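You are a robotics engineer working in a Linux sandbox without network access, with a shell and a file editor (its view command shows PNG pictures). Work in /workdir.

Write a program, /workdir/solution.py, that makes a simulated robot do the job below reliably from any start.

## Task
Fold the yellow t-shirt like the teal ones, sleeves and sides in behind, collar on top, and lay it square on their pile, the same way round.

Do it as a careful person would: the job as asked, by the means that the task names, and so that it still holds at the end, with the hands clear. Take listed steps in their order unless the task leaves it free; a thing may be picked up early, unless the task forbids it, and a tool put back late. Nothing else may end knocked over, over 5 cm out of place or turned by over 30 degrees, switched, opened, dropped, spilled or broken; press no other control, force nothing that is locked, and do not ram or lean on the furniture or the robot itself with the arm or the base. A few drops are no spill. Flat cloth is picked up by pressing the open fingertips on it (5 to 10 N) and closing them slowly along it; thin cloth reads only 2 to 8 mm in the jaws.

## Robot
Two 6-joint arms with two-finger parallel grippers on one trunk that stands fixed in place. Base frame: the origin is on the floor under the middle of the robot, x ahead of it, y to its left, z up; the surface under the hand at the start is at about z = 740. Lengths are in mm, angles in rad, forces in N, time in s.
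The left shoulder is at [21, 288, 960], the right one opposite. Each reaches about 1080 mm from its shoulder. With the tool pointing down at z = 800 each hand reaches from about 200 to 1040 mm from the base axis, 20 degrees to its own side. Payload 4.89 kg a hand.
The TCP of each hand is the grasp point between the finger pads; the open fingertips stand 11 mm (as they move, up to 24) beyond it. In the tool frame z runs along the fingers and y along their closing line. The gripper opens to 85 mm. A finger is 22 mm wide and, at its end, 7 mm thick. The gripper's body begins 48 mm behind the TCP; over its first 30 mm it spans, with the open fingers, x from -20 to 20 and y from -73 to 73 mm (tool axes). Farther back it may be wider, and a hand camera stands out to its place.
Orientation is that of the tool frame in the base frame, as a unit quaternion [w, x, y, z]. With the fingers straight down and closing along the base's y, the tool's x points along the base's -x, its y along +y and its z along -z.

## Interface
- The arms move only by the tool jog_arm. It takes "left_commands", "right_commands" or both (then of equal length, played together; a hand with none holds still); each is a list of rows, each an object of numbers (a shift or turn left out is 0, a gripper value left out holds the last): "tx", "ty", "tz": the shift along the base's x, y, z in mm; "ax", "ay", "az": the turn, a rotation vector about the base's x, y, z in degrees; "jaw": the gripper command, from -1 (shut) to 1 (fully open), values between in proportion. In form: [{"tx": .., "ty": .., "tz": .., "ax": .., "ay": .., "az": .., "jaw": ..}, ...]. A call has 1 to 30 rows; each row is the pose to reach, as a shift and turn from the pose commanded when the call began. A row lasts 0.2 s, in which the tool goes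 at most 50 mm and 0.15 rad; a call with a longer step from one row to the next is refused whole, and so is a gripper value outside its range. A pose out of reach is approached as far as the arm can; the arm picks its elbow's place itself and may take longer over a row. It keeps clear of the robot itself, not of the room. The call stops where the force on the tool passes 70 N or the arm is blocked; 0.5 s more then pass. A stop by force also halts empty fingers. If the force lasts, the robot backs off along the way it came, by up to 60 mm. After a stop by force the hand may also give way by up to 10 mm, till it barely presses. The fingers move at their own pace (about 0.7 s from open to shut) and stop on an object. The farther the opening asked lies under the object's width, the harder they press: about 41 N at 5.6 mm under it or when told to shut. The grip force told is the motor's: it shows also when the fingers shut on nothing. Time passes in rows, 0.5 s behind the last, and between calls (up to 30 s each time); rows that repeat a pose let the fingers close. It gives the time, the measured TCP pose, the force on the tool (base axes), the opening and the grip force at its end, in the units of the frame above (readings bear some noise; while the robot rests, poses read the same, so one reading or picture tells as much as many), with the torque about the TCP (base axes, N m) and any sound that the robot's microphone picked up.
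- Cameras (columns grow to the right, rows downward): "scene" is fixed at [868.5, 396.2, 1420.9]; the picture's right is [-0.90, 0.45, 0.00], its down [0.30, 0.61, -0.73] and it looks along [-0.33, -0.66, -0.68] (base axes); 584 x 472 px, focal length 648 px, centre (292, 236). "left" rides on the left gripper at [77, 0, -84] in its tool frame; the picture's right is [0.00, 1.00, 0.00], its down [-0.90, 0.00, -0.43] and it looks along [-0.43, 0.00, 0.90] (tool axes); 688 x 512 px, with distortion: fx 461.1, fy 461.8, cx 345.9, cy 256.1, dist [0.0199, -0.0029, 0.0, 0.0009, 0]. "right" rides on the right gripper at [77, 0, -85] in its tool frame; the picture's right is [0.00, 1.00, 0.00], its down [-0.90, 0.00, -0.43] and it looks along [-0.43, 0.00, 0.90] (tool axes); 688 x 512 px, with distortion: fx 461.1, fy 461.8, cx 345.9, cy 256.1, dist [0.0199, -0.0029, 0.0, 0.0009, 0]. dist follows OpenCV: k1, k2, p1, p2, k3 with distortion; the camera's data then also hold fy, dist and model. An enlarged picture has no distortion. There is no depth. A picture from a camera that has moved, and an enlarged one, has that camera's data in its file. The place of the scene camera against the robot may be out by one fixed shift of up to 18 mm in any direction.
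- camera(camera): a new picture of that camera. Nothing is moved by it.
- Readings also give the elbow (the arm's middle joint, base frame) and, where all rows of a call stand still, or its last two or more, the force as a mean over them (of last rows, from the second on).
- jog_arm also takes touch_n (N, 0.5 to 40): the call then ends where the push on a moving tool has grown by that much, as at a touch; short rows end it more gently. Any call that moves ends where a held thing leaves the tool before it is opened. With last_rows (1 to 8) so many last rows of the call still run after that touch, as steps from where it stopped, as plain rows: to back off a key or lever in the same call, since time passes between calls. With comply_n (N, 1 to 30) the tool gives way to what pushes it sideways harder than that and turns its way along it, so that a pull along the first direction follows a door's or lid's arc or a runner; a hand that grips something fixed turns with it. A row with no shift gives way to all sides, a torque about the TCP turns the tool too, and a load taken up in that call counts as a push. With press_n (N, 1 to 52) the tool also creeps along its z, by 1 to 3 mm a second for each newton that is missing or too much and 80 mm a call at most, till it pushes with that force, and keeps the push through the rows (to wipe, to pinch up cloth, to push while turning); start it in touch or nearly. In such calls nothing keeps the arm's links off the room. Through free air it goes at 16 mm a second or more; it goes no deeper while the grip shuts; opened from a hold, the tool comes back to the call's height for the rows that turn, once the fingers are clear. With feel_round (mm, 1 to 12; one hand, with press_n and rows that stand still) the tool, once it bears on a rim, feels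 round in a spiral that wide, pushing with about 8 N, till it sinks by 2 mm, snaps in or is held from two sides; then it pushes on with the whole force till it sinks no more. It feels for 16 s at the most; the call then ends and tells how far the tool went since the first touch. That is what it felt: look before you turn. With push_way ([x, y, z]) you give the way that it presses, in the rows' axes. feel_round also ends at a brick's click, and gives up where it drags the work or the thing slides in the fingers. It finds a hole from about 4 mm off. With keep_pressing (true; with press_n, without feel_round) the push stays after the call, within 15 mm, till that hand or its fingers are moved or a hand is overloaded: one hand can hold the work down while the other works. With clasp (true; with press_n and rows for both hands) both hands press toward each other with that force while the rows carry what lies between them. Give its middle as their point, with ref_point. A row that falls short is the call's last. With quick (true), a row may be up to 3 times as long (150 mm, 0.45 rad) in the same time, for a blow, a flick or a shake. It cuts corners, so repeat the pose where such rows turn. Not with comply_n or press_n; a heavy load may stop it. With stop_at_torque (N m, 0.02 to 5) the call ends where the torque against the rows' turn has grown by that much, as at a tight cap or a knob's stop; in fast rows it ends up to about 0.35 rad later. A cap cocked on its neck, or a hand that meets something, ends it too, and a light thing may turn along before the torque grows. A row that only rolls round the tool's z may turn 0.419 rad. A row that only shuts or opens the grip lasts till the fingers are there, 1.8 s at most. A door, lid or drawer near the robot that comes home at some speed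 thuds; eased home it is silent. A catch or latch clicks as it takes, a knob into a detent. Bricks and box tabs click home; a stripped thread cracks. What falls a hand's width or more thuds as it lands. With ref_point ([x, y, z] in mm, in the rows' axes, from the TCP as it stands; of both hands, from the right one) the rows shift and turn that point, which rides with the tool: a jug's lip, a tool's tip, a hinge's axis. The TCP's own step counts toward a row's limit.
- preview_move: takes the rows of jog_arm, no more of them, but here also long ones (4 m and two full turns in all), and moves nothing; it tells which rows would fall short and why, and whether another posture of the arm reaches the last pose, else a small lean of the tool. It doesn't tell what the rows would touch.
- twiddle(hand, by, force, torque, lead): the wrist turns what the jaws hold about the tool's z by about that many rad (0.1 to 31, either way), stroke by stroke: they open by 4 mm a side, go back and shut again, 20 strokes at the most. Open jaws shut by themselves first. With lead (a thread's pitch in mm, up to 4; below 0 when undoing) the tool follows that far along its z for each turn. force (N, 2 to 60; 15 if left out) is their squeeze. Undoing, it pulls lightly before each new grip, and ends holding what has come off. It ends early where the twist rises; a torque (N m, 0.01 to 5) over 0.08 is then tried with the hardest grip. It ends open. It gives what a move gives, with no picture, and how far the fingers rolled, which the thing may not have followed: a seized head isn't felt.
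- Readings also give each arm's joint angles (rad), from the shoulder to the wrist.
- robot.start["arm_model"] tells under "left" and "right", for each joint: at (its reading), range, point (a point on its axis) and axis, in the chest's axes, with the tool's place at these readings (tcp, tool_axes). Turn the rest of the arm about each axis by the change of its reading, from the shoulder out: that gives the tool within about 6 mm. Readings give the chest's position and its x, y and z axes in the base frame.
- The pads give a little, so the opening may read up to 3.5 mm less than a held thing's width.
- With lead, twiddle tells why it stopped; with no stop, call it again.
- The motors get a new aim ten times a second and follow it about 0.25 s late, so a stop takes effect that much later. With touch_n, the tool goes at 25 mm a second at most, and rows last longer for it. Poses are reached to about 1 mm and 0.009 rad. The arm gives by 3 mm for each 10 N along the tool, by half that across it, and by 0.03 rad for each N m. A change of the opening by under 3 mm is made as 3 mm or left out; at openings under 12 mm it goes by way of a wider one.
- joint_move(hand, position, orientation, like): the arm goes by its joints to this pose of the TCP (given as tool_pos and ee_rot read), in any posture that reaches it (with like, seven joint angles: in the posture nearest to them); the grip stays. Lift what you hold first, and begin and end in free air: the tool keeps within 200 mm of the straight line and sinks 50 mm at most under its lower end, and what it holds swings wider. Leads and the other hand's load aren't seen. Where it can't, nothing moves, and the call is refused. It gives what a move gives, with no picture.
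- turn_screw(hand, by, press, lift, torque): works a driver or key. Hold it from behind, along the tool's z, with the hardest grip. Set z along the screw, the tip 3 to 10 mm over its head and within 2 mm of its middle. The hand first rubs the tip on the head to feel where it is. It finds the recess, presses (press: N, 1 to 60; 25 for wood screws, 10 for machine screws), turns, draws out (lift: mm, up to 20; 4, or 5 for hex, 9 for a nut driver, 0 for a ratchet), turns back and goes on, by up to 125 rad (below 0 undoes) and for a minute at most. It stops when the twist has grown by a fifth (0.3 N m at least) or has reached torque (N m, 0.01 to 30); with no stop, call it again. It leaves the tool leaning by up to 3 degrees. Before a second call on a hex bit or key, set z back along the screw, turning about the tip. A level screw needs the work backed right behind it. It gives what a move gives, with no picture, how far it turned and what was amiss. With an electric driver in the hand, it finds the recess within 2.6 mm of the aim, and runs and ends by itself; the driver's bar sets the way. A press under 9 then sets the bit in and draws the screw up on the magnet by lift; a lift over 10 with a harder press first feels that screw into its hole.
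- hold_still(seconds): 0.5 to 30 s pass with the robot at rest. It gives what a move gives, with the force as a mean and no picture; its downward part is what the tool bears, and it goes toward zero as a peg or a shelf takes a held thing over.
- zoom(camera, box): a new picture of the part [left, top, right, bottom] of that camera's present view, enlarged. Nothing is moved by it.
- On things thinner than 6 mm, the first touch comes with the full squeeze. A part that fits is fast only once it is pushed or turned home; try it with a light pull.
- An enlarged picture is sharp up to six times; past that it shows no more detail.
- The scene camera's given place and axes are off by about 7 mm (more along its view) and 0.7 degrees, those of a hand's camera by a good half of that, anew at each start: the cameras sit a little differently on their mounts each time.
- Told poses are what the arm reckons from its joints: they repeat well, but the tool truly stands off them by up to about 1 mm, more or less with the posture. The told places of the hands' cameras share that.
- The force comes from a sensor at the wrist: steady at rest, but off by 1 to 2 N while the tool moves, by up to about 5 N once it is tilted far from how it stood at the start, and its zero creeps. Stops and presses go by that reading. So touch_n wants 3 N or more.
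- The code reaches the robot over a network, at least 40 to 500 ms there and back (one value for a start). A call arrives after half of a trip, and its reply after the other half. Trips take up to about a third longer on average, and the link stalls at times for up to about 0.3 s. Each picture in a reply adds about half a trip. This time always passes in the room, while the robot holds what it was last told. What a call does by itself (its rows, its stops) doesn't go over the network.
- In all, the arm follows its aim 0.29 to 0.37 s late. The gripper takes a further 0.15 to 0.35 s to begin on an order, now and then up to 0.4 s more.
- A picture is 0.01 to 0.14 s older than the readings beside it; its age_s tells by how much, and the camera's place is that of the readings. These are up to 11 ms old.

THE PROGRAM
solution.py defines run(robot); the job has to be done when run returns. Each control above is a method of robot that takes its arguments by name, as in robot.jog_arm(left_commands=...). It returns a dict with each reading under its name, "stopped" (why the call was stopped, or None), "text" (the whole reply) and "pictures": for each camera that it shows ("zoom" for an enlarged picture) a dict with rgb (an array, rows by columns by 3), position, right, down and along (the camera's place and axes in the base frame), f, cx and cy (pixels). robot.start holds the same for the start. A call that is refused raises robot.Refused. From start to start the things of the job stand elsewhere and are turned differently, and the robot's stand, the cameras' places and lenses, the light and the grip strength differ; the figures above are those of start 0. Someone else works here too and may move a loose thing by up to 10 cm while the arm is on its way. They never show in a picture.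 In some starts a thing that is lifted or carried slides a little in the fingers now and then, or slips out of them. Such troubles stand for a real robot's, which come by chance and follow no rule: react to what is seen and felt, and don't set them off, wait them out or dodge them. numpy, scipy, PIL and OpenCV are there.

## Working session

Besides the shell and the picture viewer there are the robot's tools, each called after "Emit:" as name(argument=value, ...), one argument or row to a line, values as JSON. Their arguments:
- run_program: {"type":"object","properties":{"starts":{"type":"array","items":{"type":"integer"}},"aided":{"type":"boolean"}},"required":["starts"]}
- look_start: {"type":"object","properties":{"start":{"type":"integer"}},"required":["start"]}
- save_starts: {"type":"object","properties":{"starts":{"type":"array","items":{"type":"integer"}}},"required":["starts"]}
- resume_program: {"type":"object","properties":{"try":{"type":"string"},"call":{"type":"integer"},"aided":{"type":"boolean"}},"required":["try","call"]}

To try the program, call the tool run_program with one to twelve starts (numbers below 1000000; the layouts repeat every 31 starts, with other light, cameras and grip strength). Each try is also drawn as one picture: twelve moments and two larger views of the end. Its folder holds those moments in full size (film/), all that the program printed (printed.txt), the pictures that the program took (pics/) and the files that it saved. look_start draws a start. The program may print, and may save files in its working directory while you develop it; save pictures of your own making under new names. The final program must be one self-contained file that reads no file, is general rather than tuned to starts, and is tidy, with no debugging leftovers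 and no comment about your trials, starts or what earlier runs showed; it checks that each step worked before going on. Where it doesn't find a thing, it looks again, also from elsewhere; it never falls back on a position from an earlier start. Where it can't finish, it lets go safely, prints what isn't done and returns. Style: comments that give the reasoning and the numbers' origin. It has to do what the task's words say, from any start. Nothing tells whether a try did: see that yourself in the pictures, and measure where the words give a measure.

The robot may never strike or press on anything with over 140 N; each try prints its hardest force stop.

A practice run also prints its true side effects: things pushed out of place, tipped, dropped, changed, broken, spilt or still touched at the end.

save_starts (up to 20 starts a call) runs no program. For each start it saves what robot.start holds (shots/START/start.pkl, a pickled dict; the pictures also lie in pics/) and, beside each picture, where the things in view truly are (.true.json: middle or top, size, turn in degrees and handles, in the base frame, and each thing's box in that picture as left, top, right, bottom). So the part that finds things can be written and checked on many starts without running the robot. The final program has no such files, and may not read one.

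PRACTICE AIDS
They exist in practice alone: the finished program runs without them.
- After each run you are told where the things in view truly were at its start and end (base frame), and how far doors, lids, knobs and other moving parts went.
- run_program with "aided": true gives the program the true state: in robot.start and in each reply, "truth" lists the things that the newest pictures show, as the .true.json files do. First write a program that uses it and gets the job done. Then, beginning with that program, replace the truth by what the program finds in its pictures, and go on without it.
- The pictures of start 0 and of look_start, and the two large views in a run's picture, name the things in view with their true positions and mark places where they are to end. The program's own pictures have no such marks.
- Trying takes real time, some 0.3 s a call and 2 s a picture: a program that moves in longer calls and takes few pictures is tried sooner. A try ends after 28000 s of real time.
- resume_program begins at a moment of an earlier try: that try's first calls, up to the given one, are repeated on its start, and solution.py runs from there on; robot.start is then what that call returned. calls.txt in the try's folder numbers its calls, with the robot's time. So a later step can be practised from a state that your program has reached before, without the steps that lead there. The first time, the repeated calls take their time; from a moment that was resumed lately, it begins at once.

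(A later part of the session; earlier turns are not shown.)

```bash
R('''    def find_shirt(self):''','''    def off_pile(self, point, shirt):
        """The point, moved toward the shirt's middle if the open fingers would come down on the pile's edge."""
        inward = (shirt.centre - point) / norm(shirt.centre - point)
        return next((near for near in point + np.outer(range(0, 41, 4), inward) if not self.pile.covers(near, 34)), point)

    def find_shirt(self):''')
R("if plan.room < -12:  # the arm model is about that much on the safe side","if plan.room < LEAST_ROOM:")
s=s.replace("plan.room < -12","plan.room < LEAST_ROOM")
R('''        bench = self.benches[0][1]
        plan = plan_fetch(point, self.ground(point, 40) + 25, bench)
        self.pinch(plan)
        self.spot = bench.point(LENGTH / 2, 0)
''','''        plan = self.planner.fetch(point, self.ground(point, 34) + 5)
        self.pinch(plan)
        self.spot = self.planner.benches[0][1].point(LENGTH / 2, 0)
''')
R("grips = [shirt.grip_near(shirt.points[k], 28 + 8 * self.misses) for k in (first, apart[first].argmax())]",
  "grips = [self.off_pile(shirt.grip_near(shirt.points[k], 28 + 8 * self.misses), shirt)\n                 for k in (first, apart[first].argmax())]")
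R("plan_swap(self.table, pinch,","self.planner.swap(pinch,")
R("min(path_room(paths), 10)","min(self.space.along(paths), 10)")
R("self.spot, self.line = end[:2] - 150 * unit(way), None","self.spot, self.line, self.laid = end[:2] - 150 * unit(way), None, None")
R('''            end[4] = raised[4]
            paths = plan_carry([raised] + lay_from(raised, CUFF_DROP, end, way),
                               begin={hand: self.arms.pose(hand) for hand in HANDS}).paths
''','''            end[4] = min(raised[4], CUFF_SPAN + 25)
            paths = self.planner.carry([raised] + lay_from(raised, CUFF_DROP, end, way), begin=self.arms.poses()).paths
''')
R("grips = [corner + inset * (hem.axes[0] + side * hem.axes[1]) for corner, side in ((first, -1), (second, 1))]",
  "grips = [self.off_pile(corner + inset * (hem.axes[0] + side * hem.axes[1]), shirt)\n                 for corner, side in ((first, -1), (second, 1))]")
R("span = max(pinch[4], WIDTH - 2 * inset + 6)  # the hem gives, and lies smoother for a light pull",
  "# The hem gives, and lies smoother for a light pull.\n        span = pinch[4] + max(WIDTH + 6 - norm(second - first), 0)")
R("plan_benching(self.benches, pinch, span)","self.planner.benching(pinch, span)")
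R("plan_swap(self.table, between","self.planner.swap(between")
R('''        self.spot, self.line = end[:2] - (LENGTH / 2 - INSET) * unit(way), None
''','''        self.spot, self.line = end[:2] - (LENGTH / 2 - INSET) * unit(way), None
        self.lays += 1
''')
R('''return self.carry(plan.paths, 45, 4)  # DEV
        self.carry(plan.paths, 45)
''','''return self.carry(plan.paths, 45, 4)  # DEV
        self.laid = end[:2] if self.carry(plan.paths, 45) else None
''')
R("plan = plan_fold(moves,","plan = self.planner.fold(moves,")
R('''        frame, moves = self.folding, []
''','''        frame, moves = self.folding, []

        def move(point, half):
            return side_move(frame, side, *frame.local(self.off_pile(point, shirt)) * [1, side], half)

''')
R('''moves.append(side_move(frame, side, max(hem, 0) + 24, corner - 16 - 3 * self.misses, P.get("hhalf", 86)))''',
  '''moves.append(move(frame.point(max(hem, 0) + 24, side * (corner - 16 - 3 * self.misses)), P.get("hhalf", 86)))''')
R('''            along, across = frame.local(shirt.grip_near(shirt.points[tip], 42 + 6 * self.misses)) * [1, side]
''','')
R("moves.append(side_move(frame, side, along, across, half + 5))","moves.append(move(shirt.grip_near(shirt.points[tip], 42 + 6 * self.misses), half + 5))")
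R('''        plan = plan_stacking(Frame(frame.point(fold, 0), frame.heading), frame.ends(packet)[1] - fold,
                             frame.widths(packet, fold + 30)[0], self.pile)''','''        plan = self.planner.stacking(Frame(frame.point(fold, 0), frame.heading), frame.ends(packet)[1] - fold,
                                     frame.widths(packet, fold + 30)[0])''')
R('''self.carry(plan.paths, P.get("sstep", 48))''','''self.carry(plan.paths, [49, 49] + [P.get("sstep", 49)] * 3 + [P.get("lstep", 49)] * 4)''')
R('''        along = np.linspace(begin + 25, top - 65, 13)
''','''        whole = top - begin > LENGTH - 50
        # A hem corner that is bunched ends up inside, so the strip is judged from above it.
        along = np.linspace(begin + (100 if whole else 25), top - 65, 13)
''')
R('''        whole = top - begin > LENGTH - 50
        for side''','''        for side''')
R("np.abs(frame.widths(shirt, along) - 180) < 30","np.abs(frame.widths(shirt, along) - 175) < 30")
R('''        hem = self.folding is None and find_hem(shirt)
        body = hem and not face_up(shirt, hem[0]) and body_frame(shirt, hem[0])
''','''        hem = self.folding is None and find_hem(shirt, self.laid)
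        # The cameras' scale is good to about 2 %, so a shirt that will not lie any wider is taken as it is.
        body = hem and not face_up(shirt, hem[0]) and body_frame(shirt, hem[0], min(4 + 5 * self.lays, 24))
''')
R("for _, bench in self.benches):","for _, bench in self.planner.benches):")
R("self.folding, self.folds = body, 0","self.folding, self.laid, self.folds, self.lays = body, None, 0, 0")
open(p,'w').write(s)

p='/workdir/dev/fake.py'; s=open(p).read()
R("s.a=Arms(s); s.a.reading=s.st","s.space=Space(); s.a=Arms(s,s.space); s.a.reading=s.st")
R("assert norm(p-p0)<=50 and (R*R0.inv()).magnitude()<=0.15,","q=3 if kw.get('quick') else 1; assert norm(p-p0)<=50*q and (R*R0.inv()).magnitude()<=0.15*q,")
R("                if 'jaw' in r:","                s.st[h+'_joint angles']=[0,0,0,0,0,0,np.radians(s.a.pose(h)[3])]\n                if 'jaw' in r:")
R("rm=joint_room(","rm=s.space.pair(")
R("    def camera(","    def preview_move(s,**kw):\n        assert len(kw['left_commands'])<=30\n        return dict(text='every row is in reach')\n    def camera(")
open(p,'w').write(s)
p='/workdir/dev/dry.py'; s=open(p).read()
s=s.replace('j.benches','j.planner.benches')
R("j=Job(f);","j=Job(f); f.space=j.space;")
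R("ps=core.plan_swap","ps=Planner.swap"); R("core.plan_swap=plan_swap","Planner.swap=plan_swap"); R("core.plan_swap=ps","Planner.swap=ps")
R("if a[0]=='plan': out.append(f'{a[1]}/{a[2]}')","if a[0]=='plan': out.append(f'{a[1]}/{a[2]}')\n        if a[0]=='way' and a[2]<3: out.append(f'(w{a[1]}:{a[2]})')")
open(p,'w').write(s)
E
sh dev/build.sh; cd /tmp; export OMP_NUM_THREADS=1; (python /workdir/dev/dry.py "[19,5,12]" "{}" v > /tmp/d1.txt 2>&1 & python /workdir/dev/dry.py "[26,28,22]" "{}" v > /tmp/d2.txt 2>&1; wait); grep -hv "^    \(  *jog\|hem\|body\|sleeves\|FOLD\|held\|shirt\|RESULT\|FAULTS\|frame\|pile\)" /tmp/d1.txt /tmp/d2.txt | cut -c1-230
```

```text
    effort [820. -40.] 250.0 [(145, 14), (50, 12), (76, 18), (42, 13)]
    effort [800.  20.] 260.0 [(57, 13), (43, 26), (83, 18), (53, 12)]
    effort [ 820. -100.] 240.0 [(521, -11), (48, 16), (70, 22), (29, 13)]
    effort [ 740. -260.] 210.0 [(1612, -39), (63, 24), (69, 15), (14, 19)]
    effort [ 780. -180.] 230.0 [(1165, -31), (50, 15), (75, 12), (20, 16)]
    effort [ 720. -240.] 230.0 [(925, -23), (311, -5), (104, 20), (45, 12)]
    effort [800.  80.] 270.0 [(81, 9), (49, 16), (118, 6), (66, 18)]
    effort [ 740. -320.] 200.0 [(3026, -69), (71, 17), (85, 12), (11, 8)]
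    effort [ 780. -140.] 250.0 [(164, 8), (47, 14), (111, 14), (63, 23)]
    effort [ 800. -240.] 220.0 [(3311, -80), (70, 23), (76, 16), (23, 20)]
    effort [ 860. -140.] 230.0 [(2749, -71), (66, 15), (57, 15), (23, 19)]
    effort [780. -80.] 260.0 [(87, 10), (52, 17), (116, 14), (71, 18)]
    benches (441, ([800.,  20.]), 260.0) (468, ([820., -40.]), 250.0) (562, ([800.,  80.]), 270.0) (587, ([780., -80.]), 260.0)
    OPEN [([ 857.3, -379.3]), ([ 776.8, -178.2])]
    plan 172 17 {'left': [[777, -178, 740, -68, 3, -7], [298, -545, 754, 0, 0, -42]], 'right': [[857, -379, 740, -68, 0, 0], [742, -545, 754, 0, 0, 0]]}
    way 6 10
   LOW -12 ['g', 'open_by_ends', 'stretch', 'follow'] 2 3 [([575, -62, 1105, -51, 10, -10], 157), ([881, -442, 1105, -51, 0, 0], -12)]
    way 4 6
    way 12 6
    SPREAD [ 533. -253.  740.   -2.  267.    0.] face up True
    plan 287 14 {'left': [[666, -259, 740, -182, 8, 0], [681, -9, 754, -20, -7, -19]], 'right': [[400, -247, 740, -12, 0, 0], [946, -105, 754, 150, 14, 0]]}
    plan 179 19 {'left': [[948, -119, 740, 131, 26, -30], [850, -85, 760, 131, 40, -14]], 'right': [[922, -417, 740, 71, 0, 0], [702, -342, 760, 71, 40, -14]]}
    plan 70 13 {'left': [[688, -30, 740, -109, 0, 0], [785, -63, 760, -109, -10, -10]], 'right': [[545, -312, 740, -109, 0, 0], [712, -369, 760, -109, -30, 10]]}
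    way 6 19
    plan 145 5 {'right': [[883, -77, 740, -20, 0, 0], [755, -435, 766, -20, 14, 40]], 'left': [[759, -29, 740, -20, 23, -8], [629, -393, 766, -20, 42, 0]]}
    way 6 19
    plan 41 10 {'left': [[682, -236, 757, -19, 8, -24], [422, 33, 804, -103, 29, -7]], 'right': [[819, -284, 757, 161, -7, -19], [389, -109, 804, 77, 29, -7]]}
19 worst -12 robot s 156 cpu 42 [] [441, 468, 562, 587] 172/17 287/14 [820. -40.] 250.0 179/19 70/13 145/5 41/10
    effort [720.  40.] 260.0 [(0, 16), (13, 29), (76, 22), (45, 17)]
    effort [720. -20.] 250.0 [(26, 21), (16, 24), (71, 22), (37, 12)]
    effort [700. 100.] 270.0 [(0, 24), (7, 19), (76, 16), (53, 14)]
    effort [720. -80.] 240.0 [(56, 14), (22, 18), (71, 21), (21, 14)]
    effort [960. -20.] 180.0 [(51, 14), (69, 14), (74, 14), (0, 27)]
    effort [780. -20.] 240.0 [(83, 20), (27, 24), (58, 22), (17, 16)]
    effort [780.  40.] 250.0 [(48, 20), (19, 14), (70, 12), (25, 12)]
    effort [ 700. -140.] 230.0 [(81, 13), (31, 24), (77, 16), (17, 16)]
    effort [760. 120.] 260.0 [(1, 14), (13, 16), (69, 9), (34, 12)]
    effort [780. -80.] 230.0 [(136, 13), (33, 21), (58, 12), (17, 26)]
    effort [ 680. -200.] 220.0 [(159, 13), (38, 21), (93, 13), (18, 20)]
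    effort [960.  40.] 190.0 [(106, 5), (43, 14), (99, 8), (0, 27)]
    benches (148, ([720.,  40.]), 260.0) (166, ([700., 100.]), 270.0) (167, ([720., -20.]), 250.0) (189, ([760., 120.]), 260.0)
    OPEN [([ 838.1, -183.5]), ([698.0, -26.8])]
    plan 94 14 {'left': [[698, -27, 740, -48, 0, 0], [248, -462, 754, -10, -20, -20]], 'right': [[838, -184, 740, -48, 0, 0], [686, -539, 754, -10, 0, 0]]}
    SPREAD [ 499. -222.  740.   -8.  267.    0.] face up True
    plan 230 9 {'left': [[631, -241, 740, -188, 0, 0], [578, 47, 754, -10, -3, -20]], 'right': [[367, -203, 740, -18, 0, 0], [856, -2, 754, 160, 10, -10]]}
    plan 8 13 {'left': [[860, -9, 740, 79, -2, -8], [758, 11, 760, 79, 41, -8]], 'right': [[874, -308, 740, 79, 0, 0], [646, -263, 760, 79, 41, -8]]}
    way 6 13
    plan 11 20 {'left': [[590, 44, 740, -101, 0, 0], [690, 24, 760, -101, -31, 6]], 'right': [[487, -255, 740, -101, 0, 0], [659, -289, 760, -101, -41, 8]]}
    way 2 17
    way 6 13
    plan 122 20 {'right': [[789, 23, 740, -12, 0, 0], [710, -348, 766, -12, 9, 41]], 'left': [[660, 54, 740, -12, 23, -5], [580, -324, 766, -12, 14, 0]]}
    plan 33 7 {'left': [[612, -161, 757, -12, -4, -20], [300, 69, 804, -87, 30, 2]], 'right': [[754, -190, 757, 168, -20, -16], [308, -76, 804, 93, 30, 2]]}
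5 worst -3 robot s 153 cpu 49 [] [148, 166, 167, 189] 94/14 230/9 [720.  40.] 260.0 8/13 11/20 122/20 33/7
    effort [740.  60.] 260.0 [(5, 18), (13, 20), (76, 22), (48, 16)]
    effort [740.   0.] 250.0 [(29, 13), (16, 24), (71, 22), (40, 11)]
    effort [ 680. -140.] 230.0 [(78, 11), (32, 12), (77, 16), (22, 16)]
    effort [740. -60.] 240.0 [(69, 17), (23, 14), (67, 22), (29, 16)]
    effort [ 660. -200.] 220.0 [(161, 25), (43, 16), (111, 12), (22, 18)]
    effort [800.   0.] 240.0 [(90, 24), (27, 24), (51, 16), (22, 16)]
    effort [ 740. -140.] 220.0 [(133, 14), (33, 19), (58, 3), (18, 17)]
    effort [720. 120.] 270.0 [(1, 14), (9, 16), (76, 16), (54, 14)]
    effort [ 600. -220.] 230.0 [(109, 14), (64, 24), (136, -2), (48, 27)]
    effort [800. -60.] 230.0 [(145, 10), (33, 15), (40, 14), (22, 22)]
    effort [800.  60.] 250.0 [(54, 16), (28, 23), (73, 16), (31, 14)]
    effort [ 640. -180.] 240.0 [(73, 15), (49, 24), (89, 16), (52, 24)]
    benches (177, ([740.,  60.]), 260.0) (185, ([740.,   0.]), 250.0) (218, ([740., -60.]), 240.0) (224, ([720., 120.]), 270.0)
    OPEN [([ 670.3, -304.8 ]), ([611.7, -95.1])]
    plan 79 11 {'left': [[612, -95, 740, -74, 0, 0], [268, -462, 754, -10, -20, -20]], 'right': [[670, -305, 740, -74, 0, 0], [706, -539, 754, -10, 0, 0]]}
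    SPREAD [ 553. -208.  740.   -7.  267.    0.] face up True
    plan 202 10 {'left': [[685, -225, 740, -187, 0, 0], [601, 31, 754, -20, -7, -19]], 'right': [[420, -192, 740, -17, 0, 0], [866, -65, 754, 150, 10, -10]]}
    way 6 12
    plan 54 13 {'left': [[873, -82, 740, 89, -1, -24], [776, -44, 760, 89, 39, -15]], 'right': [[834, -378, 740, 69, 0, 0], [617, -294, 760, 69, 39, -15]]}
    way 6 9
    plan 26 14 {'left': [[616, 18, 740, 69, 0, 0], [712, -19, 760, 69, -20, 8]], 'right': [[462, -258, 740, -111, 0, 0], [626, -322, 760, -111, -39, 15]]}
    way 1 12
    way 6 12
    plan 118 17 {'right': [[809, -37, 740, -22, 0, 0], [666, -390, 766, -22, 16, 39]], 'left': [[688, 15, 740, -22, 22, -9], [542, -343, 766, -22, 14, 0]]}
    plan 25 13 {'left': [[602, -187, 757, -22, -7, -19], [293, 19, 804, -62, 27, 14]], 'right': [[737, -241, 757, 158, -15, -16], [360, -110, 804, 118, 20, 10]]}
12 worst 9 robot s 151 cpu 48 [] [177, 185, 218, 224] 79/11 202/10 [740.   0.] 250.0 54/13 26/14 118/17 25/13
    effort [860. 120.] 240.0 [(80, 16), (34, 27), (87, 13), (18, 13)]
    effort [900.  80.] 230.0 [(166, 5), (39, 22), (105, 11), (5, 13)]
    effort [820. 120.] 260.0 [(67, 10), (1209, -35), (128, 3), (47, 12)]
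    effort [860. 180.] 250.0 [(81, 15), (44, 21), (138, 8), (44, 13)]
    benches (438, ([860., 120.]), 240.0) (524, ([900.,  80.]), 230.0) (587, ([860., 180.]), 250.0) (1091, ([820., 120.]), 260.0)
    OPEN [([910.8, 164.0]), ([702.6, 219.8])]
    plan 134 -2 {'left': [[911, 164, 740, -40, 0, 0], [666, 157, 802, 115, 0, 0]], 'right': [[703, 220, 740, -15, 8, -2], [1006, -129, 754, 140, 28, 0]]}
    way 6 10
   LOW -21 ['advance', 'g', 'open_by_ends', 'follow'] 5 10 [([883, 137, 972, -23, 12, 0], 56), ([679, 131, 972, 2, 8, 0], 69)]
   LOW -27 ['advance', 'g', 'open_by_ends', 'follow'] 6 10 [([874, 128, 1005, -18, 16, 0], 68), ([672, 102, 1005, 7, 6, 0], 73)]
   LOW -12 ['advance', 'g', 'open_by_ends', 'follow'] 7 10 [([864, 119, 1039, -12, 20, 0], 78), ([664, 72, 1039, 13, 4, 0], 73)]
    SPREAD [ 608. -188.  740.  146.  267.    0.] face up True
    plan 102 17 {'left': [[497, -114, 740, -34, 0, 0], [729, 175, 754, -30, -10, -17]], 'right': [[719, -262, 740, 146, 0, 0], [973, 34, 754, 150, 42, 0]]}
    plan 108 20 {'left': [[978, 27, 740, -160, 38, 14], [888, 79, 760, -160, 36, -21]], 'right': [[894, -260, 740, 60, 0, 0], [693, -143, 760, 60, 36, -21]]}
    plan 38 15 {'left': [[740, 165, 740, -120, 0, 0], [828, 113, 760, -120, -10, 10]], 'right': [[545, -84, 740, -120, 0, 0], [697, -172, 760, -120, -36, 21]]}
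    way 6 7
    plan 155 10 {'right': [[922, 80, 740, 169, 31, -6], [726, -245, 766, 161, 22, 36]], 'left': [[810, 151, 740, -31, 21, -12], [611, -180, 766, -31, 16, 27]]}
    way 6 12
    way 2 10
    plan 11 10 {'left': [[694, -36, 757, -31, -10, -17], [417, 141, 804, -57, 25, 16]], 'right': [[819, -110, 757, 149, -10, -17], [495, 19, 804, 123, 25, 16]]}
    way 6 11
26 worst -27 robot s 159 cpu 28 [] [438, 524, 587, 1091] 134/-2 102/17 [860. 120.] 240.0 108/20 38/15 155/10 11/10
    effort [ 560. -120.] 260.0 [(22, 24), (39, 24), (108, 13), (80, 12)]
    effort [ 500. -100.] 270.0 [(23, 21), (48, 24), (102, 16), (116, 16)]
    effort [ 600. -160.] 250.0 [(38, 13), (47, 13), (104, 17), (63, 21)]
    effort [ 700. -180.] 220.0 [(131, 15), (55, 4), (70, 16), (16, 14)]
    effort [800. -20.] 240.0 [(90, 16), (27, 16), (61, 9), (17, 16)]
    effort [ 740. -240.] 190.0 [(85, 18), (34, 18), (72, 18), (0, 27)]
    effort [ 720. -120.] 230.0 [(85, 14), (66, 3), (69, 17), (17, 21)]
    effort [ 760. -160.] 210.0 [(132, 0), (41, 17), (51, 15), (0, 19)]
    effort [800. -80.] 230.0 [(154, 14), (39, 21), (53, 12), (17, 25)]
    effort [ 720. -300.] 180.0 [(79, 11), (26, 17), (82, 19), (0, 27)]
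    effort [800.  40.] 250.0 [(68, 18), (30, 14), (71, 18), (25, 16)]
    effort [ 640. -180.] 230.0 [(103, 15), (43, 16), (93, 19), (22, 15)]
    benches (248, ([ 560., -120.]), 260.0) (261, ([800., -20.]), 240.0) (265, ([ 740., -240.]), 190.0) (269, ([ 600., -160.]), 250.0)
    OPEN [([ 786.3, -233.2]), ([653.1, -65.4])]
    plan 51 10 {'left': [[653, -65, 740, -52, 0, 0], [268, -402, 754, -10, -10, -10]], 'right': [[786, -233, 740, -52, 0, 0], [706, -479, 754, -10, 0, 0]]}
    SPREAD [ 538. -162.  740.  -12.  267.    0.] face up True
    plan 25 17 {'left': [[668, -190, 740, -192, 0, 0], [698, -104, 754, -80, -20, -3]], 'right': [[408, -134, 740, -12, 0, 0], [747, -382, 754, 100, -20, -3]]}
    way 1 11
    way 6 11
    plan 97 14 {'right': [[743, -372, 740, 10, 0, 0], [725, -271, 760, 10, 7, -41]], 'left': [[469, -494, 740, -30, 28, -16], [428, -264, 760, -30, 7, -41]]}
    plan 29 12 {'right': [[695, -102, 740, 10, 0, 0], [713, -202, 760, 10, -7, 41]], 'left': [[380, -113, 740, -170, 0, 0], [410, -286, 760, -170, -4, 21]]}
    way 1 10
    way 6 10
    plan 82 15 {'right': [[748, -295, 740, 99, 0, 0], [372, -355, 766, 99, -10, -10]], 'left': [[730, -164, 740, -81, 0, 0], [348, -225, 766, -81, 28, 0]]}
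    way 6 21
    plan 0 33 {'left': [[512, -196, 757, -81, -20, -3], [400, 130, 804, -101, 29, -6]], 'right': [[536, -339, 757, 99, -20, -3], [372, -12, 804, 79, 29, -6]]}
28 worst -2 robot s 154 cpu 42 [] [248, 261, 265, 269] 51/10 25/17 [ 740. -240.] 190.0 97/14 29/12 82/15 0/33
    effort [600. -40.] 270.0 [(0, 24), (0, 18), (91, 15), (88, 7)]
    effort [ 800. -260.] 180.0 [(45, 12), (26, 24), (55, 15), (0, 27)]
    effort [ 820. -200.] 190.0 [(88, 11), (35, 15), (33, 18), (0, 27)]
    effort [660. -60.] 260.0 [(2, 14), (7, 24), (85, 14), (61, 23)]
    effort [ 800. -140.] 200.0 [(90, 13), (45, 24), (39, 17), (0, 27)]
    effort [ 820. -320.] 170.0 [(41, 11), (26, 15), (131, 14), (5, 17)]
    effort [ 700. -100.] 250.0 [(41, 14), (22, 20), (83, 11), (49, 21)]
    effort [ 760. -120.] 230.0 [(147, 22), (37, 14), (67, 14), (17, 22)]
    effort [800. -80.] 220.0 [(115, 5), (113, 3), (12, 18), (4, 12)]
    effort [ 880. -240.] 180.0 [(75, 2), (49, 9), (55, 12), (5, 26)]
    effort [700. -20.] 270.0 [(5, 20), (13, 19), (103, 13), (83, 9)]
    effort [ 780. -360.] 160.0 [(17, 22), (17, 24), (123, 5), (10, 12)]
    benches (186, ([ 800., -260.]), 180.0) (203, ([ 820., -200.]), 190.0) (210, ([600., -40.]), 270.0) (210, ([660., -60.]), 260.0)
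    OPEN [([ 877.7, -211.8]), ([830.0,   1.9])]
    plan 95 15 {'left': [[830, 2, 740, -77, 0, 0], [358, -385, 754, 0, -14, 0]], 'right': [[878, -212, 740, -77, 0, 0], [802, -385, 754, 0, 0, 0]]}
    way 6 18
    SPREAD [ 563. -117.  740.   -2.  267.    0.] face up True
    plan 40 16 {'left': [[696, -123, 740, -2, 0, 0], [782, -119, 754, 90, 0, 0]], 'right': [[429, -112, 740, -2, 0, 0], [782, -401, 754, 90, -20, 0]]}
    way 6 9
    plan 96 14 {'right': [[792, -411, 740, 2, 0, 0], [789, -308, 760, 2, 1, -42]], 'left': [[504, -492, 740, -38, 25, -20], [496, -260, 760, -38, 1, -42]]}
    plan 33 13 {'right': [[783, -137, 740, 2, 0, 0], [786, -239, 760, 2, -1, 42]], 'left': [[469, -103, 740, -178, 0, 0], [475, -279, 760, -178, -1, 21]]}
    way 3 12
    way 6 12
    plan 90 13 {'right': [[808, -335, 740, 91, 0, 0], [428, -342, 766, 91, 0, 0]], 'left': [[809, -203, 740, -89, 1, -32], [422, -210, 766, -89, 42, 0]]}
    way 1 12
    plan 0 34 {'left': [[589, -204, 757, -89, -20, 0], [452, 168, 804, -81, 30, 5]], 'right': [[592, -349, 757, 91, -20, 0], [474, 24, 804, 99, 30, 5]]}
22 worst 6 robot s 151 cpu 46 [] [186, 203, 210, 210] 95/15 40/16 [ 800. -260.] 180.0 96/14 33/13 90/13 0/34
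```

```bash
cd /workdir; ls; wc -l src/*.py; cat dev/build.sh dev/mk.sh; cat src/a_head.py
```

```text
dev
pics
runs
shots
solution.py
src
src_old016
src_old020
start0
   73 src/a_head.py
  307 src/b_arms.py
  276 src/c_vision.py
  258 src/d_plan.py
  356 src/e_job.py
 1270 total
cd /workdir; cat src/[a-z]_*.py > dev/core.py
# mk.sh 'VARIANTS dict' : dev solution with parameters per start (int key) or per run prefix (str key)
cd /workdir; sh dev/build.sh; cp dev/core.py solution.py
cat >> solution.py <<X


def run(robot):
    import os, re, traceback
    prefix, n = re.search(r'(\d+)_start(\d+)', os.getcwd()).groups()
    V = $1
    P.update(V.get('all', {})); P.update(V.get(int(n), {})); P.update(V.get(prefix, {}))
    note(P)
    try:
        Job(robot).run()
    except Exception:
        note(traceback.format_exc().replace('\n', ' | '))
X
"""Fold the yellow t-shirt and lay it square on the teal pile.

1. Survey the table: the free top, the pile and the shirt.
2. Open the heap: hang it by two far ends, stretch it and lay it down, till the hem shows.
3. Hang it by the hem corners and lay it flat, face down, collar toward the robot.
4. Turn each side in by its cuff and hem corner, then turn the hem up to the shoulders.
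5. Lift the packet by that fold and lay it on the pile, which turns it face up.

Every step is chosen from a new picture, so one that failed is repeated or leads back to an
earlier one. Lengths are in mm and angles in degrees, in the base frame.
"""
import collections
import contextlib
import itertools

import cv2
import numpy as np
from scipy import ndimage
from scipy.spatial.transform import Rotation

HANDS = ("left", "right")
UP = np.array([0.0, 0.0, 1.0])
TABLE = 740.0       # the table top, as given; pinches feel for it by force
TIP = 24.0          # the shut fingertips stand this far beyond the TCP
TRAVEL = 900.0      # fingertip height that clears a heap (110 mm)
LOW_TRAVEL = 815.0  # and one that still clears the pile

# The shirt, measured lying flat.
LENGTH, WIDTH = 425.0, 312.0
INSET = 18.0  # a pinch this far in from an edge has cloth under both fingers
HEM_SPAN, HEM_DROP = WIDTH - 2 * INSET, LENGTH - INSET  # between hem pinches, and hanging below them
CUFF_SPAN, CUFF_DROP = 445.0, 295.0                     # the same for pinches at the cuffs

# The pile: two folded shirts of 21 mm each. From above, its outline is that of the upper one's
# rounded sides, halfway up that shirt.
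PILE_TOP, PILE_EDGE = TABLE + 42, TABLE + 30
P = {}  # DEV


def note(*a):  # DEV
    import re  # DEV
    with open("log.txt", "a") as f:  # DEV
        print(re.sub(r"np.float\d+|(?<=\.\d\d)\d+", "", " ".join(map(str, a)).replace("\n", "")), file=f)  # DEV


class Setback(Exception):
    """A step did not come off; the shirt has to be looked at anew."""


def unit(angle):
    return np.array([np.cos(np.radians(angle)), np.sin(np.radians(angle))])


def bearing(vector):
    return float(np.degrees(np.arctan2(vector[1], vector[0])))


def wrap(angle):
    return (angle + 180.0) % 360.0 - 180.0


def norm(vector):
    return np.linalg.norm(vector, axis=-1)


def left_of(vector):
    return np.array([-vector[1], vector[0]])


def at(point, z):
    return np.array([point[0], point[1], z], float)
```

```bash
cd /workdir; cat src/b_arms.py
```

```text
# ---------------------------------------------------------------- arm model
# A pose is [x, y, z, yaw, lean x, lean y]: the place of the shut fingertips, the turn about
# the vertical (the jaws close across that bearing, the camera trails it) and the lean of the
# fingers from straight down, as an angle along the way they point.

LIFT = np.array([0, 0, 1.0, 0, 0, 0])
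DOWN = Rotation.from_quat([0, 1, 0, 0])
# Base axes and link lengths as robot.start["arm_model"] gives them. Both wrists stand 134 mm
# inward of their arm's plane, and the last joint turns by 175 degrees either way.
BASE = {"left": np.array([60.0, 420.0, 960.0]), "right": np.array([60.0, -420.0, 960.0])}
INWARD = {"left": -1.0, "right": 1.0}
UPPER_ARM, FOREARM, WRIST_OFFSET, WRIST_LINK, WRIST_TO_TCP = 425.0, 392.0, 134.0, 100.0, 242.0
MOST_ROLL = 170.0
PARK = {"left": np.array([490.0, 600, 1030, 20, 0, 0]), "right": np.array([490.0, -600, 1030, -20, 0, 0])}


def rotation(pose):
    pose = np.asarray(pose, float)
    zero = np.zeros(pose.shape[:-1])
    lean = Rotation.from_rotvec(np.stack([pose[..., 5], -pose[..., 4], zero], -1), degrees=True)
    return lean * Rotation.from_rotvec(np.stack([zero, zero, pose[..., 3]], -1), degrees=True) * DOWN


def tcp(pose):
    return pose[..., :3] - TIP * rotation(pose).apply(UP)


def arm_bearing(hand, point):
    return bearing(np.asarray(point)[:2] - BASE[hand][:2])


def middle_yaw(hand, point):
    """The yaw at which the last joint stands in the middle of its range: the bearing of the arm's plane."""
    radius = max(norm(point[:2] - BASE[hand][:2]), WRIST_OFFSET)
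    return arm_bearing(hand, point) - INWARD[hand] * np.degrees(np.arcsin(WRIST_OFFSET / radius))


def near_yaw(hand, point, yaw):
    """The same yaw, counted from that middle."""
    middle = middle_yaw(hand, point)
    return middle + wrap(yaw - middle)


def arm_shape(hand, poses):
    """Balls that cover the arm in each pose, their radii, and the room (mm) that the pose
    leaves to the arm's limits, the robot's body, the table and the wall."""
    x, y, z = rotation(poses).as_matrix().transpose(2, 0, 1)
    base, tip = BASE[hand], poses[:, :3]
    wrist = tip - (TIP + WRIST_TO_TCP) * z
    out = wrist - base
    radius = np.maximum(norm(out[:, :2]), WRIST_OFFSET + 1)
    swing = np.arctan2(out[:, 1], out[:, 0]) - INWARD[hand] * np.arcsin(WRIST_OFFSET / radius)
    ahead = np.stack([np.cos(swing), np.sin(swing), 0 * swing], 1)
    across = np.cross(UP, ahead)
    side = INWARD[hand] * across
    link = np.cross(z, across)
    link /= norm(link)[:, None] + 1e-9
    knuckle = wrist - WRIST_LINK * link
    forward, rise = ((knuckle - base) * ahead).sum(1), knuckle[:, 2] - base[2]
    span = np.hypot(forward, rise)
    lift = np.arctan2(rise, forward) + np.arccos(
        np.clip((UPPER_ARM ** 2 + span ** 2 - FOREARM ** 2) / (2 * UPPER_ARM * span), -1, 1))
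    upward = np.cos(lift)[:, None] * ahead + np.sin(lift)[:, None] * UP
    column, shoulder, elbow = np.tile(base, (len(poses), 1)), base + 144 * side, base + UPPER_ARM * upward
    # (from, to, radius, balls); the radii are a little over what preview_move lets pass.
    parts = [(column - 160 * UP, column + 20 * UP, 72, 4), (shoulder, shoulder + 53 * upward, 78, 2),
             (shoulder + 106 * upward, elbow + 144 * side, 58, 7), (elbow + 177 * side, elbow - 25 * side, 80, 4),
             (elbow, knuckle - 127 * side, 46, 9), (knuckle - 132 * side, knuckle - 27 * side, 64, 4),
             (knuckle - 30 * link, wrist, 43, 5), (wrist - 58 * z, tip - 100 * z, 43, 7),
             (tip - 84 * z - 35 * y, tip - 84 * z + 35 * y, 25, 3),
             (tip - 120 * z - 30 * x, tip - 120 * z + 85 * x, 22, 5), (tip - 50 * z, tip - 15 * z, 18, 2)]
    balls = np.concatenate([np.linspace(a, b, n, axis=1) for a, b, _, n in parts], 1)
    radii = np.concatenate([np.full(n, float(r)) for _, _, r, n in parts])
    root, moving, hand_end = slice(0, 13), slice(13, -2), slice(30, None)
    own = (norm(balls[:, root, None] - balls[:, None, hand_end]) - radii[root, None] - radii[hand_end]).min((1, 2))
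    # The beam that carries the arms ends at x = 160 and z = 798.
    beam = (norm(np.maximum(balls[:, hand_end, ::2] - [160, 798], 0)) - radii[hand_end]).min(1)
    table = (balls[:, moving, 2] - radii[moving]).min(1) - TABLE
    # The table is 790 mm deep and may begin 190 mm ahead, with a wall behind it.
    wall = np.maximum(960, tip[:, 0] + 125) - (balls[:, :, 0] + radii).max(1)
    roll = poses[:, 3] - np.degrees(swing)
    roll += wrap(np.degrees(np.arctan2(-(link * y).sum(1), -(link * x).sum(1))) - roll)
    room = np.min([UPPER_ARM + FOREARM - span - 8, span - 190, radius - 190, own - 10, beam - 13, table - 10, wall,
                   3 * (MOST_ROLL - np.abs(roll))], 0)
    return balls, radii, room


ANY_LEAN = np.array([[0, 0]] + [size * unit(way) for size in (14, 28, 42, 56) for way in range(0, 360, 45)])


def stop(hand, point, z, yaw, flat, liked):
    """The poses to choose from at one point of a path, each with how its lean and yaw differ from the liked
    ones. With flat, both fingertips have to meet the cloth together, so the hand may lean only about the
    line that the jaws close along. Else the yaw yields to the last joint's range; cloth bears a twist."""
    twist = 0.0
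    if flat:
        leans = liked + np.outer([0, 8, -8, 16, -16, 24, -24, 32, -32, 40, -40], unit(yaw))
    else:
        leans = np.vstack([np.outer([1, 0.75, 0.5], liked), ANY_LEAN])
        turned = yaw - middle_yaw(hand, point)
        twist = np.clip(turned, 12 - MOST_ROLL, MOST_ROLL - 12) - turned
    return np.c_[np.tile([point[0], point[1], z, yaw + twist], (len(leans), 1)), leans, leans - liked,
                 np.full(len(leans), twist)]


def fixed(pose):
    return np.r_[pose, 0, 0, 0][None]


Plan = collections.namedtuple("Plan", "cost room paths")
LEAST_ROOM = -12.0  # the arm model is about that much on the safe side


def cheapest(options):
    return min(options, key=lambda option: option[0])


class Space:
    """The room that the arms have to their limits, to each other and to the pile."""

    def __init__(self):
        self.pile = None
        self.wanted = 15.0  # room worth leaning the hand for; it grows if the robot ever falls short

    def arm(self, hand, poses):
        balls, radii, room = arm_shape(hand, poses)
        if self.pile:
            # Nothing stops the robot at the pile, so each mm counts threefold there.
            beyond = np.dstack([self.pile.beyond(balls[..., :2]) - 12, balls[..., 2] - PILE_TOP])
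            room = np.minimum(room, 3 * (norm(np.maximum(beyond, 0)) - radii).min(1))
        return balls, radii, room

    def pair(self, left_poses, right_poses):
        """Room for every pairing of a left and a right pose."""
        (a, radii, room_a), (b, _, room_b) = self.arm("left", left_poses), self.arm("right", right_poses)
        a, b = a.reshape(-1, 3).astype(np.float32), b.reshape(-1, 3).astype(np.float32)
        apart = np.sqrt(np.maximum((a * a).sum(1)[:, None] + (b * b).sum(1) - 2 * a @ b.T, 0))
        apart = apart.reshape(len(left_poses), len(radii), len(right_poses), len(radii))
        gap = ((apart - radii.astype(np.float32)).min(3) - radii[:, None]).min(1)
        return np.minimum(gap, np.minimum(room_a[:, None], room_b))

    def along(self, paths):
        """The least room on the straight pieces of two paths of equal length."""
        (a, radii, room_a), (b, _, room_b) = (self.arm(hand, np.concatenate(
            np.linspace(paths[hand][:-1] or paths[hand], paths[hand][1:] or paths[hand], 7))) for hand in HANDS)
        return float(min((norm(a[:, :, None] - b[:, None]) - radii[:, None] - radii).min(), room_a.min(), room_b.min()))

    def postures(self, left_stops, right_stops):
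        """Pick one pose at each stop for both hands, as near the liked lean and as steady as room allows
        (dynamic programming)."""
        total, back = None, []
        for k, (left, right) in enumerate(zip(left_stops, right_stops)):
            room = self.pair(left, right)
            cost = (norm(left[:, 6:])[:, None] + norm(right[:, 6:])) * 0.4
            cost += 1.5 * np.maximum(self.wanted - room, 0) + 20 * np.maximum(-room, 0)
            if k:
                change = [norm(now[:, None, 6:] - before[k - 1][:, 6:])
                          for now, before in ((left, left_stops), (right, right_stops))]
                change = [size * (0.1 + size / 80) for size in change]
                by_left = change[0][:, :, None] + total
                by_right = by_left.min(1)[:, None, :] + change[1]
                back.append((by_left.argmin(1), by_right.argmin(2)))
                cost += by_right.min(2)
            total = cost
        picks = [np.unravel_index(total.argmin(), total.shape)]
        for from_left, from_right in back[::-1]:
            i, j = picks[0]
            picks.insert(0, (from_left[i, from_right[i, j]], from_right[i, j]))
        paths = {"left": [s[i, :6] for s, (i, _) in zip(left_stops, picks)],
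                 "right": [s[j, :6] for s, (_, j) in zip(right_stops, picks)]}
        room = self.along(paths)
        return Plan(float(total.min()) + 10 * max(-room, 0), room, paths)


# ---------------------------------------------------------------- motion

def jog_row(shift, turn, opening=None):
    row = dict(zip(("tx", "ty", "tz", "ax", "ay", "az"), map(float, np.r_[shift, turn])))
    if opening is not None:
        row["jaw"] = float(np.clip(opening / 42.5 - 1, -1, 1))
    return row


def commands(poses, opening=None):
    """The arguments of a call that takes each hand from the first of its poses through the others."""
    return {hand + "_commands": [
        jog_row(tcp(pose) - tcp(first), (rotation(pose) * rotation(first).inv()).as_rotvec(degrees=True), opening)
        for pose in others] for hand, (first, *others) in poses.items()}


class Arms:
    def __init__(self, robot, space):
        self.robot, self.space, self.reading = robot, space, robot.start

    def measured(self, hand):
        w, x, y, z = self.reading[hand + "_ee_rot"]
        return np.array(self.reading[hand + "_tool_pos"], float), Rotation.from_quat([x, y, z, w])

    def pose(self, hand):
        place, turn = self.measured(hand)
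        fingers = turn.apply(UP)
        lean = np.degrees(np.arccos(np.clip(-fingers[2], -1, 1))) * unit(bearing(fingers))
        upright = rotation([0, 0, 0, 0, *lean]) * DOWN.inv()
        yaw = bearing((upright.inv() * turn).apply([-1, 0, 0]))
        # The first and the last joint tell which of the yaws that look alike the wrist stands at.
        joints = np.degrees(self.reading[hand + "_joint angles"])
        wound = joints[-1] - joints[0]
        return np.r_[place + TIP * fingers, wound + wrap(yaw - wound), lean]

    def poses(self):
        return {hand: self.pose(hand) for hand in HANDS}

    def width(self, hand):
        return self.reading[hand + "_width"]

    def holds(self, hand):
        """Pinched cloth reads 2 to 8 mm, empty jaws 0."""
        return 0.6 < self.width(hand) < 15

    def jog(self, **arguments):
        self.reading = L = self.robot.jog_arm(**arguments)
        note("   jog", L.get("clock"), *[f"{h[0]} {np.round(self.pose(h)).astype(int)} F{L[h+'_ft_force']} w{L[h+'_width']}" for h in HANDS if h+"_commands" in arguments], L["stopped"] or "", *[(k, L[k]) for k in L if "reach" in k or "sound" in k])  # DEV

    def subdivide(self, paths, step):
        """Poses from the present ones through the paths, step mm apart at the most (one step, or one for each
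        piece). A row may go 50 mm and turn 8.6 degrees, so a degree counts 6 mm."""
        rows = {hand: [self.pose(hand)] for hand in paths}
        for poses, length in zip(zip(*paths.values()), np.resize(step, max(map(len, paths.values())))):
            count = 1
            for hand, pose in zip(paths, poses):
                last = rows[hand][-1]
                turn = np.hypot(pose[3] - last[3], norm(pose[4:] - last[4:]))
                count = max(count, np.ceil(max(norm(tcp(pose) - tcp(last)), 6.3 * turn) / length))
            for hand, pose in zip(paths, poses):
                rows[hand] += list(np.linspace(rows[hand][-1], pose, int(count) + 1)[1:])
        return rows

    def follow(self, paths, step=46.0, opening=None, **options):
        """Move the hands together through their poses."""
        rows = self.subdivide(paths, step)
        if np.max(step) > 50:
            options["quick"] = True
        while max(map(len, rows.values())) > 1:
            sent = {hand: np.array(poses[:31]) for hand, poses in rows.items()}
            held = [hand for hand in paths if self.holds(hand)]
            self.jog(**commands(sent, opening), **options)
            off = np.max([norm(poses[:, :3] - self.pose(hand)[:3]) for hand, poses in sent.items()], 0)
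            if self.reading["stopped"] and "touch_n" in options:
                return
            if self.reading["stopped"] and not all(map(self.holds, held)):
                # The cloth left a hand. The path ends over free table, so it is still the way to put it down.
                return self.follow({hand: poses[min(off.argmin() + 1, len(poses) - 1):] for hand, poses in rows.items()})
            if self.reading["stopped"] or off[-1] > 15:
                self.space.wanted = min(self.space.wanted + 10, 45)
                raise Setback("a move fell short: " + (self.reading["stopped"] or "out of reach"))
            rows = {hand: poses[30:] for hand, poses in rows.items()}

    def passes(self, paths):
        """Whether the robot finds the paths in reach. It takes long rows for that, but only 30."""
        rows = self.subdivide(paths, 250)
        try:
            text = self.robot.preview_move(**commands(rows))["text"]
        except self.robot.Refused as refusal:
            note("preview refused", refusal)  # DEV
            return False
        if "fall short" in text: note("preview", text)  # DEV
        return "fall short" not in text

    def take_best(self, ways, opening=None):
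        """Follow the first of the ways (for both hands) that has room and that the robot finds in reach."""
        now = self.poses()
        rooms = [self.space.along({hand: [now[hand]] + way[hand] for hand in HANDS}) for way in ways]
        order = sorted(range(len(ways)), key=lambda k: -min(rooms[k], 9) // 3)
        passing = (k for k in order if rooms[k] > min(max(rooms), 0) - 25 and self.passes(ways[k]))
        pick = next(passing, order[0])
        if pick or rooms[pick] < 3: note("way", pick, round(rooms[pick]))  # DEV
        self.follow(ways[pick], opening=opening)

    def set_jaws(self, openings):
        self.jog(**{hand + "_commands": [jog_row(np.zeros(3), np.zeros(3), opening)] for hand, opening in openings.items()})

    def withdraw(self, hands):
        """Draw the fingers back out of the cloth: along their length where there is room, else more steeply."""
        ways = []
        for height, share in itertools.product((60, 25), (1, 0.5, 0, -0.5)):
            goal = self.poses()
            for hand in hands:
                goal[hand][:3] += at(-45 * share * rotation(goal[hand]).apply(UP), height)
            ways.append({hand: [goal[hand]] for hand in HANDS})
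        self.take_best(ways)

    def travel(self, goals, opening):
        """Bring the empty hands to poses, over the things on the table; a hand without one is parked.
        Where they are in each other's way, they go one by one, by way of their parking places,
        or rise and sink slantwise from their own sides."""
        now, goal = self.poses(), {**PARK, **goals}
        ways = [[]] if all(norm(now[hand][:2] - goal[hand][:2]) < 40 for hand in HANDS) else []
        for slant, height in itertools.product((0, 0.2), (TRAVEL, LOW_TRAVEL)):
            start, end = ({hand: np.r_[pose[:2] + slant * (PARK[hand] - pose)[:2], max(pose[2], height), pose[3:]]
                           for hand, pose in poses.items()} for poses in (now, goal))
            ways.append([start, end])
            for hand, other in (HANDS, HANDS[::-1]):
                ways.append([start, {hand: end[hand], other: start[other]}, end])
                ways.append([start, {hand: start[hand], other: PARK[other]}, {hand: end[hand], other: PARK[other]}, end])
            ways.append([start, PARK, end])
        self.take_best([{hand: [poses[hand] for poses in way + [goal]] for hand in HANDS} for way in ways], opening)
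```

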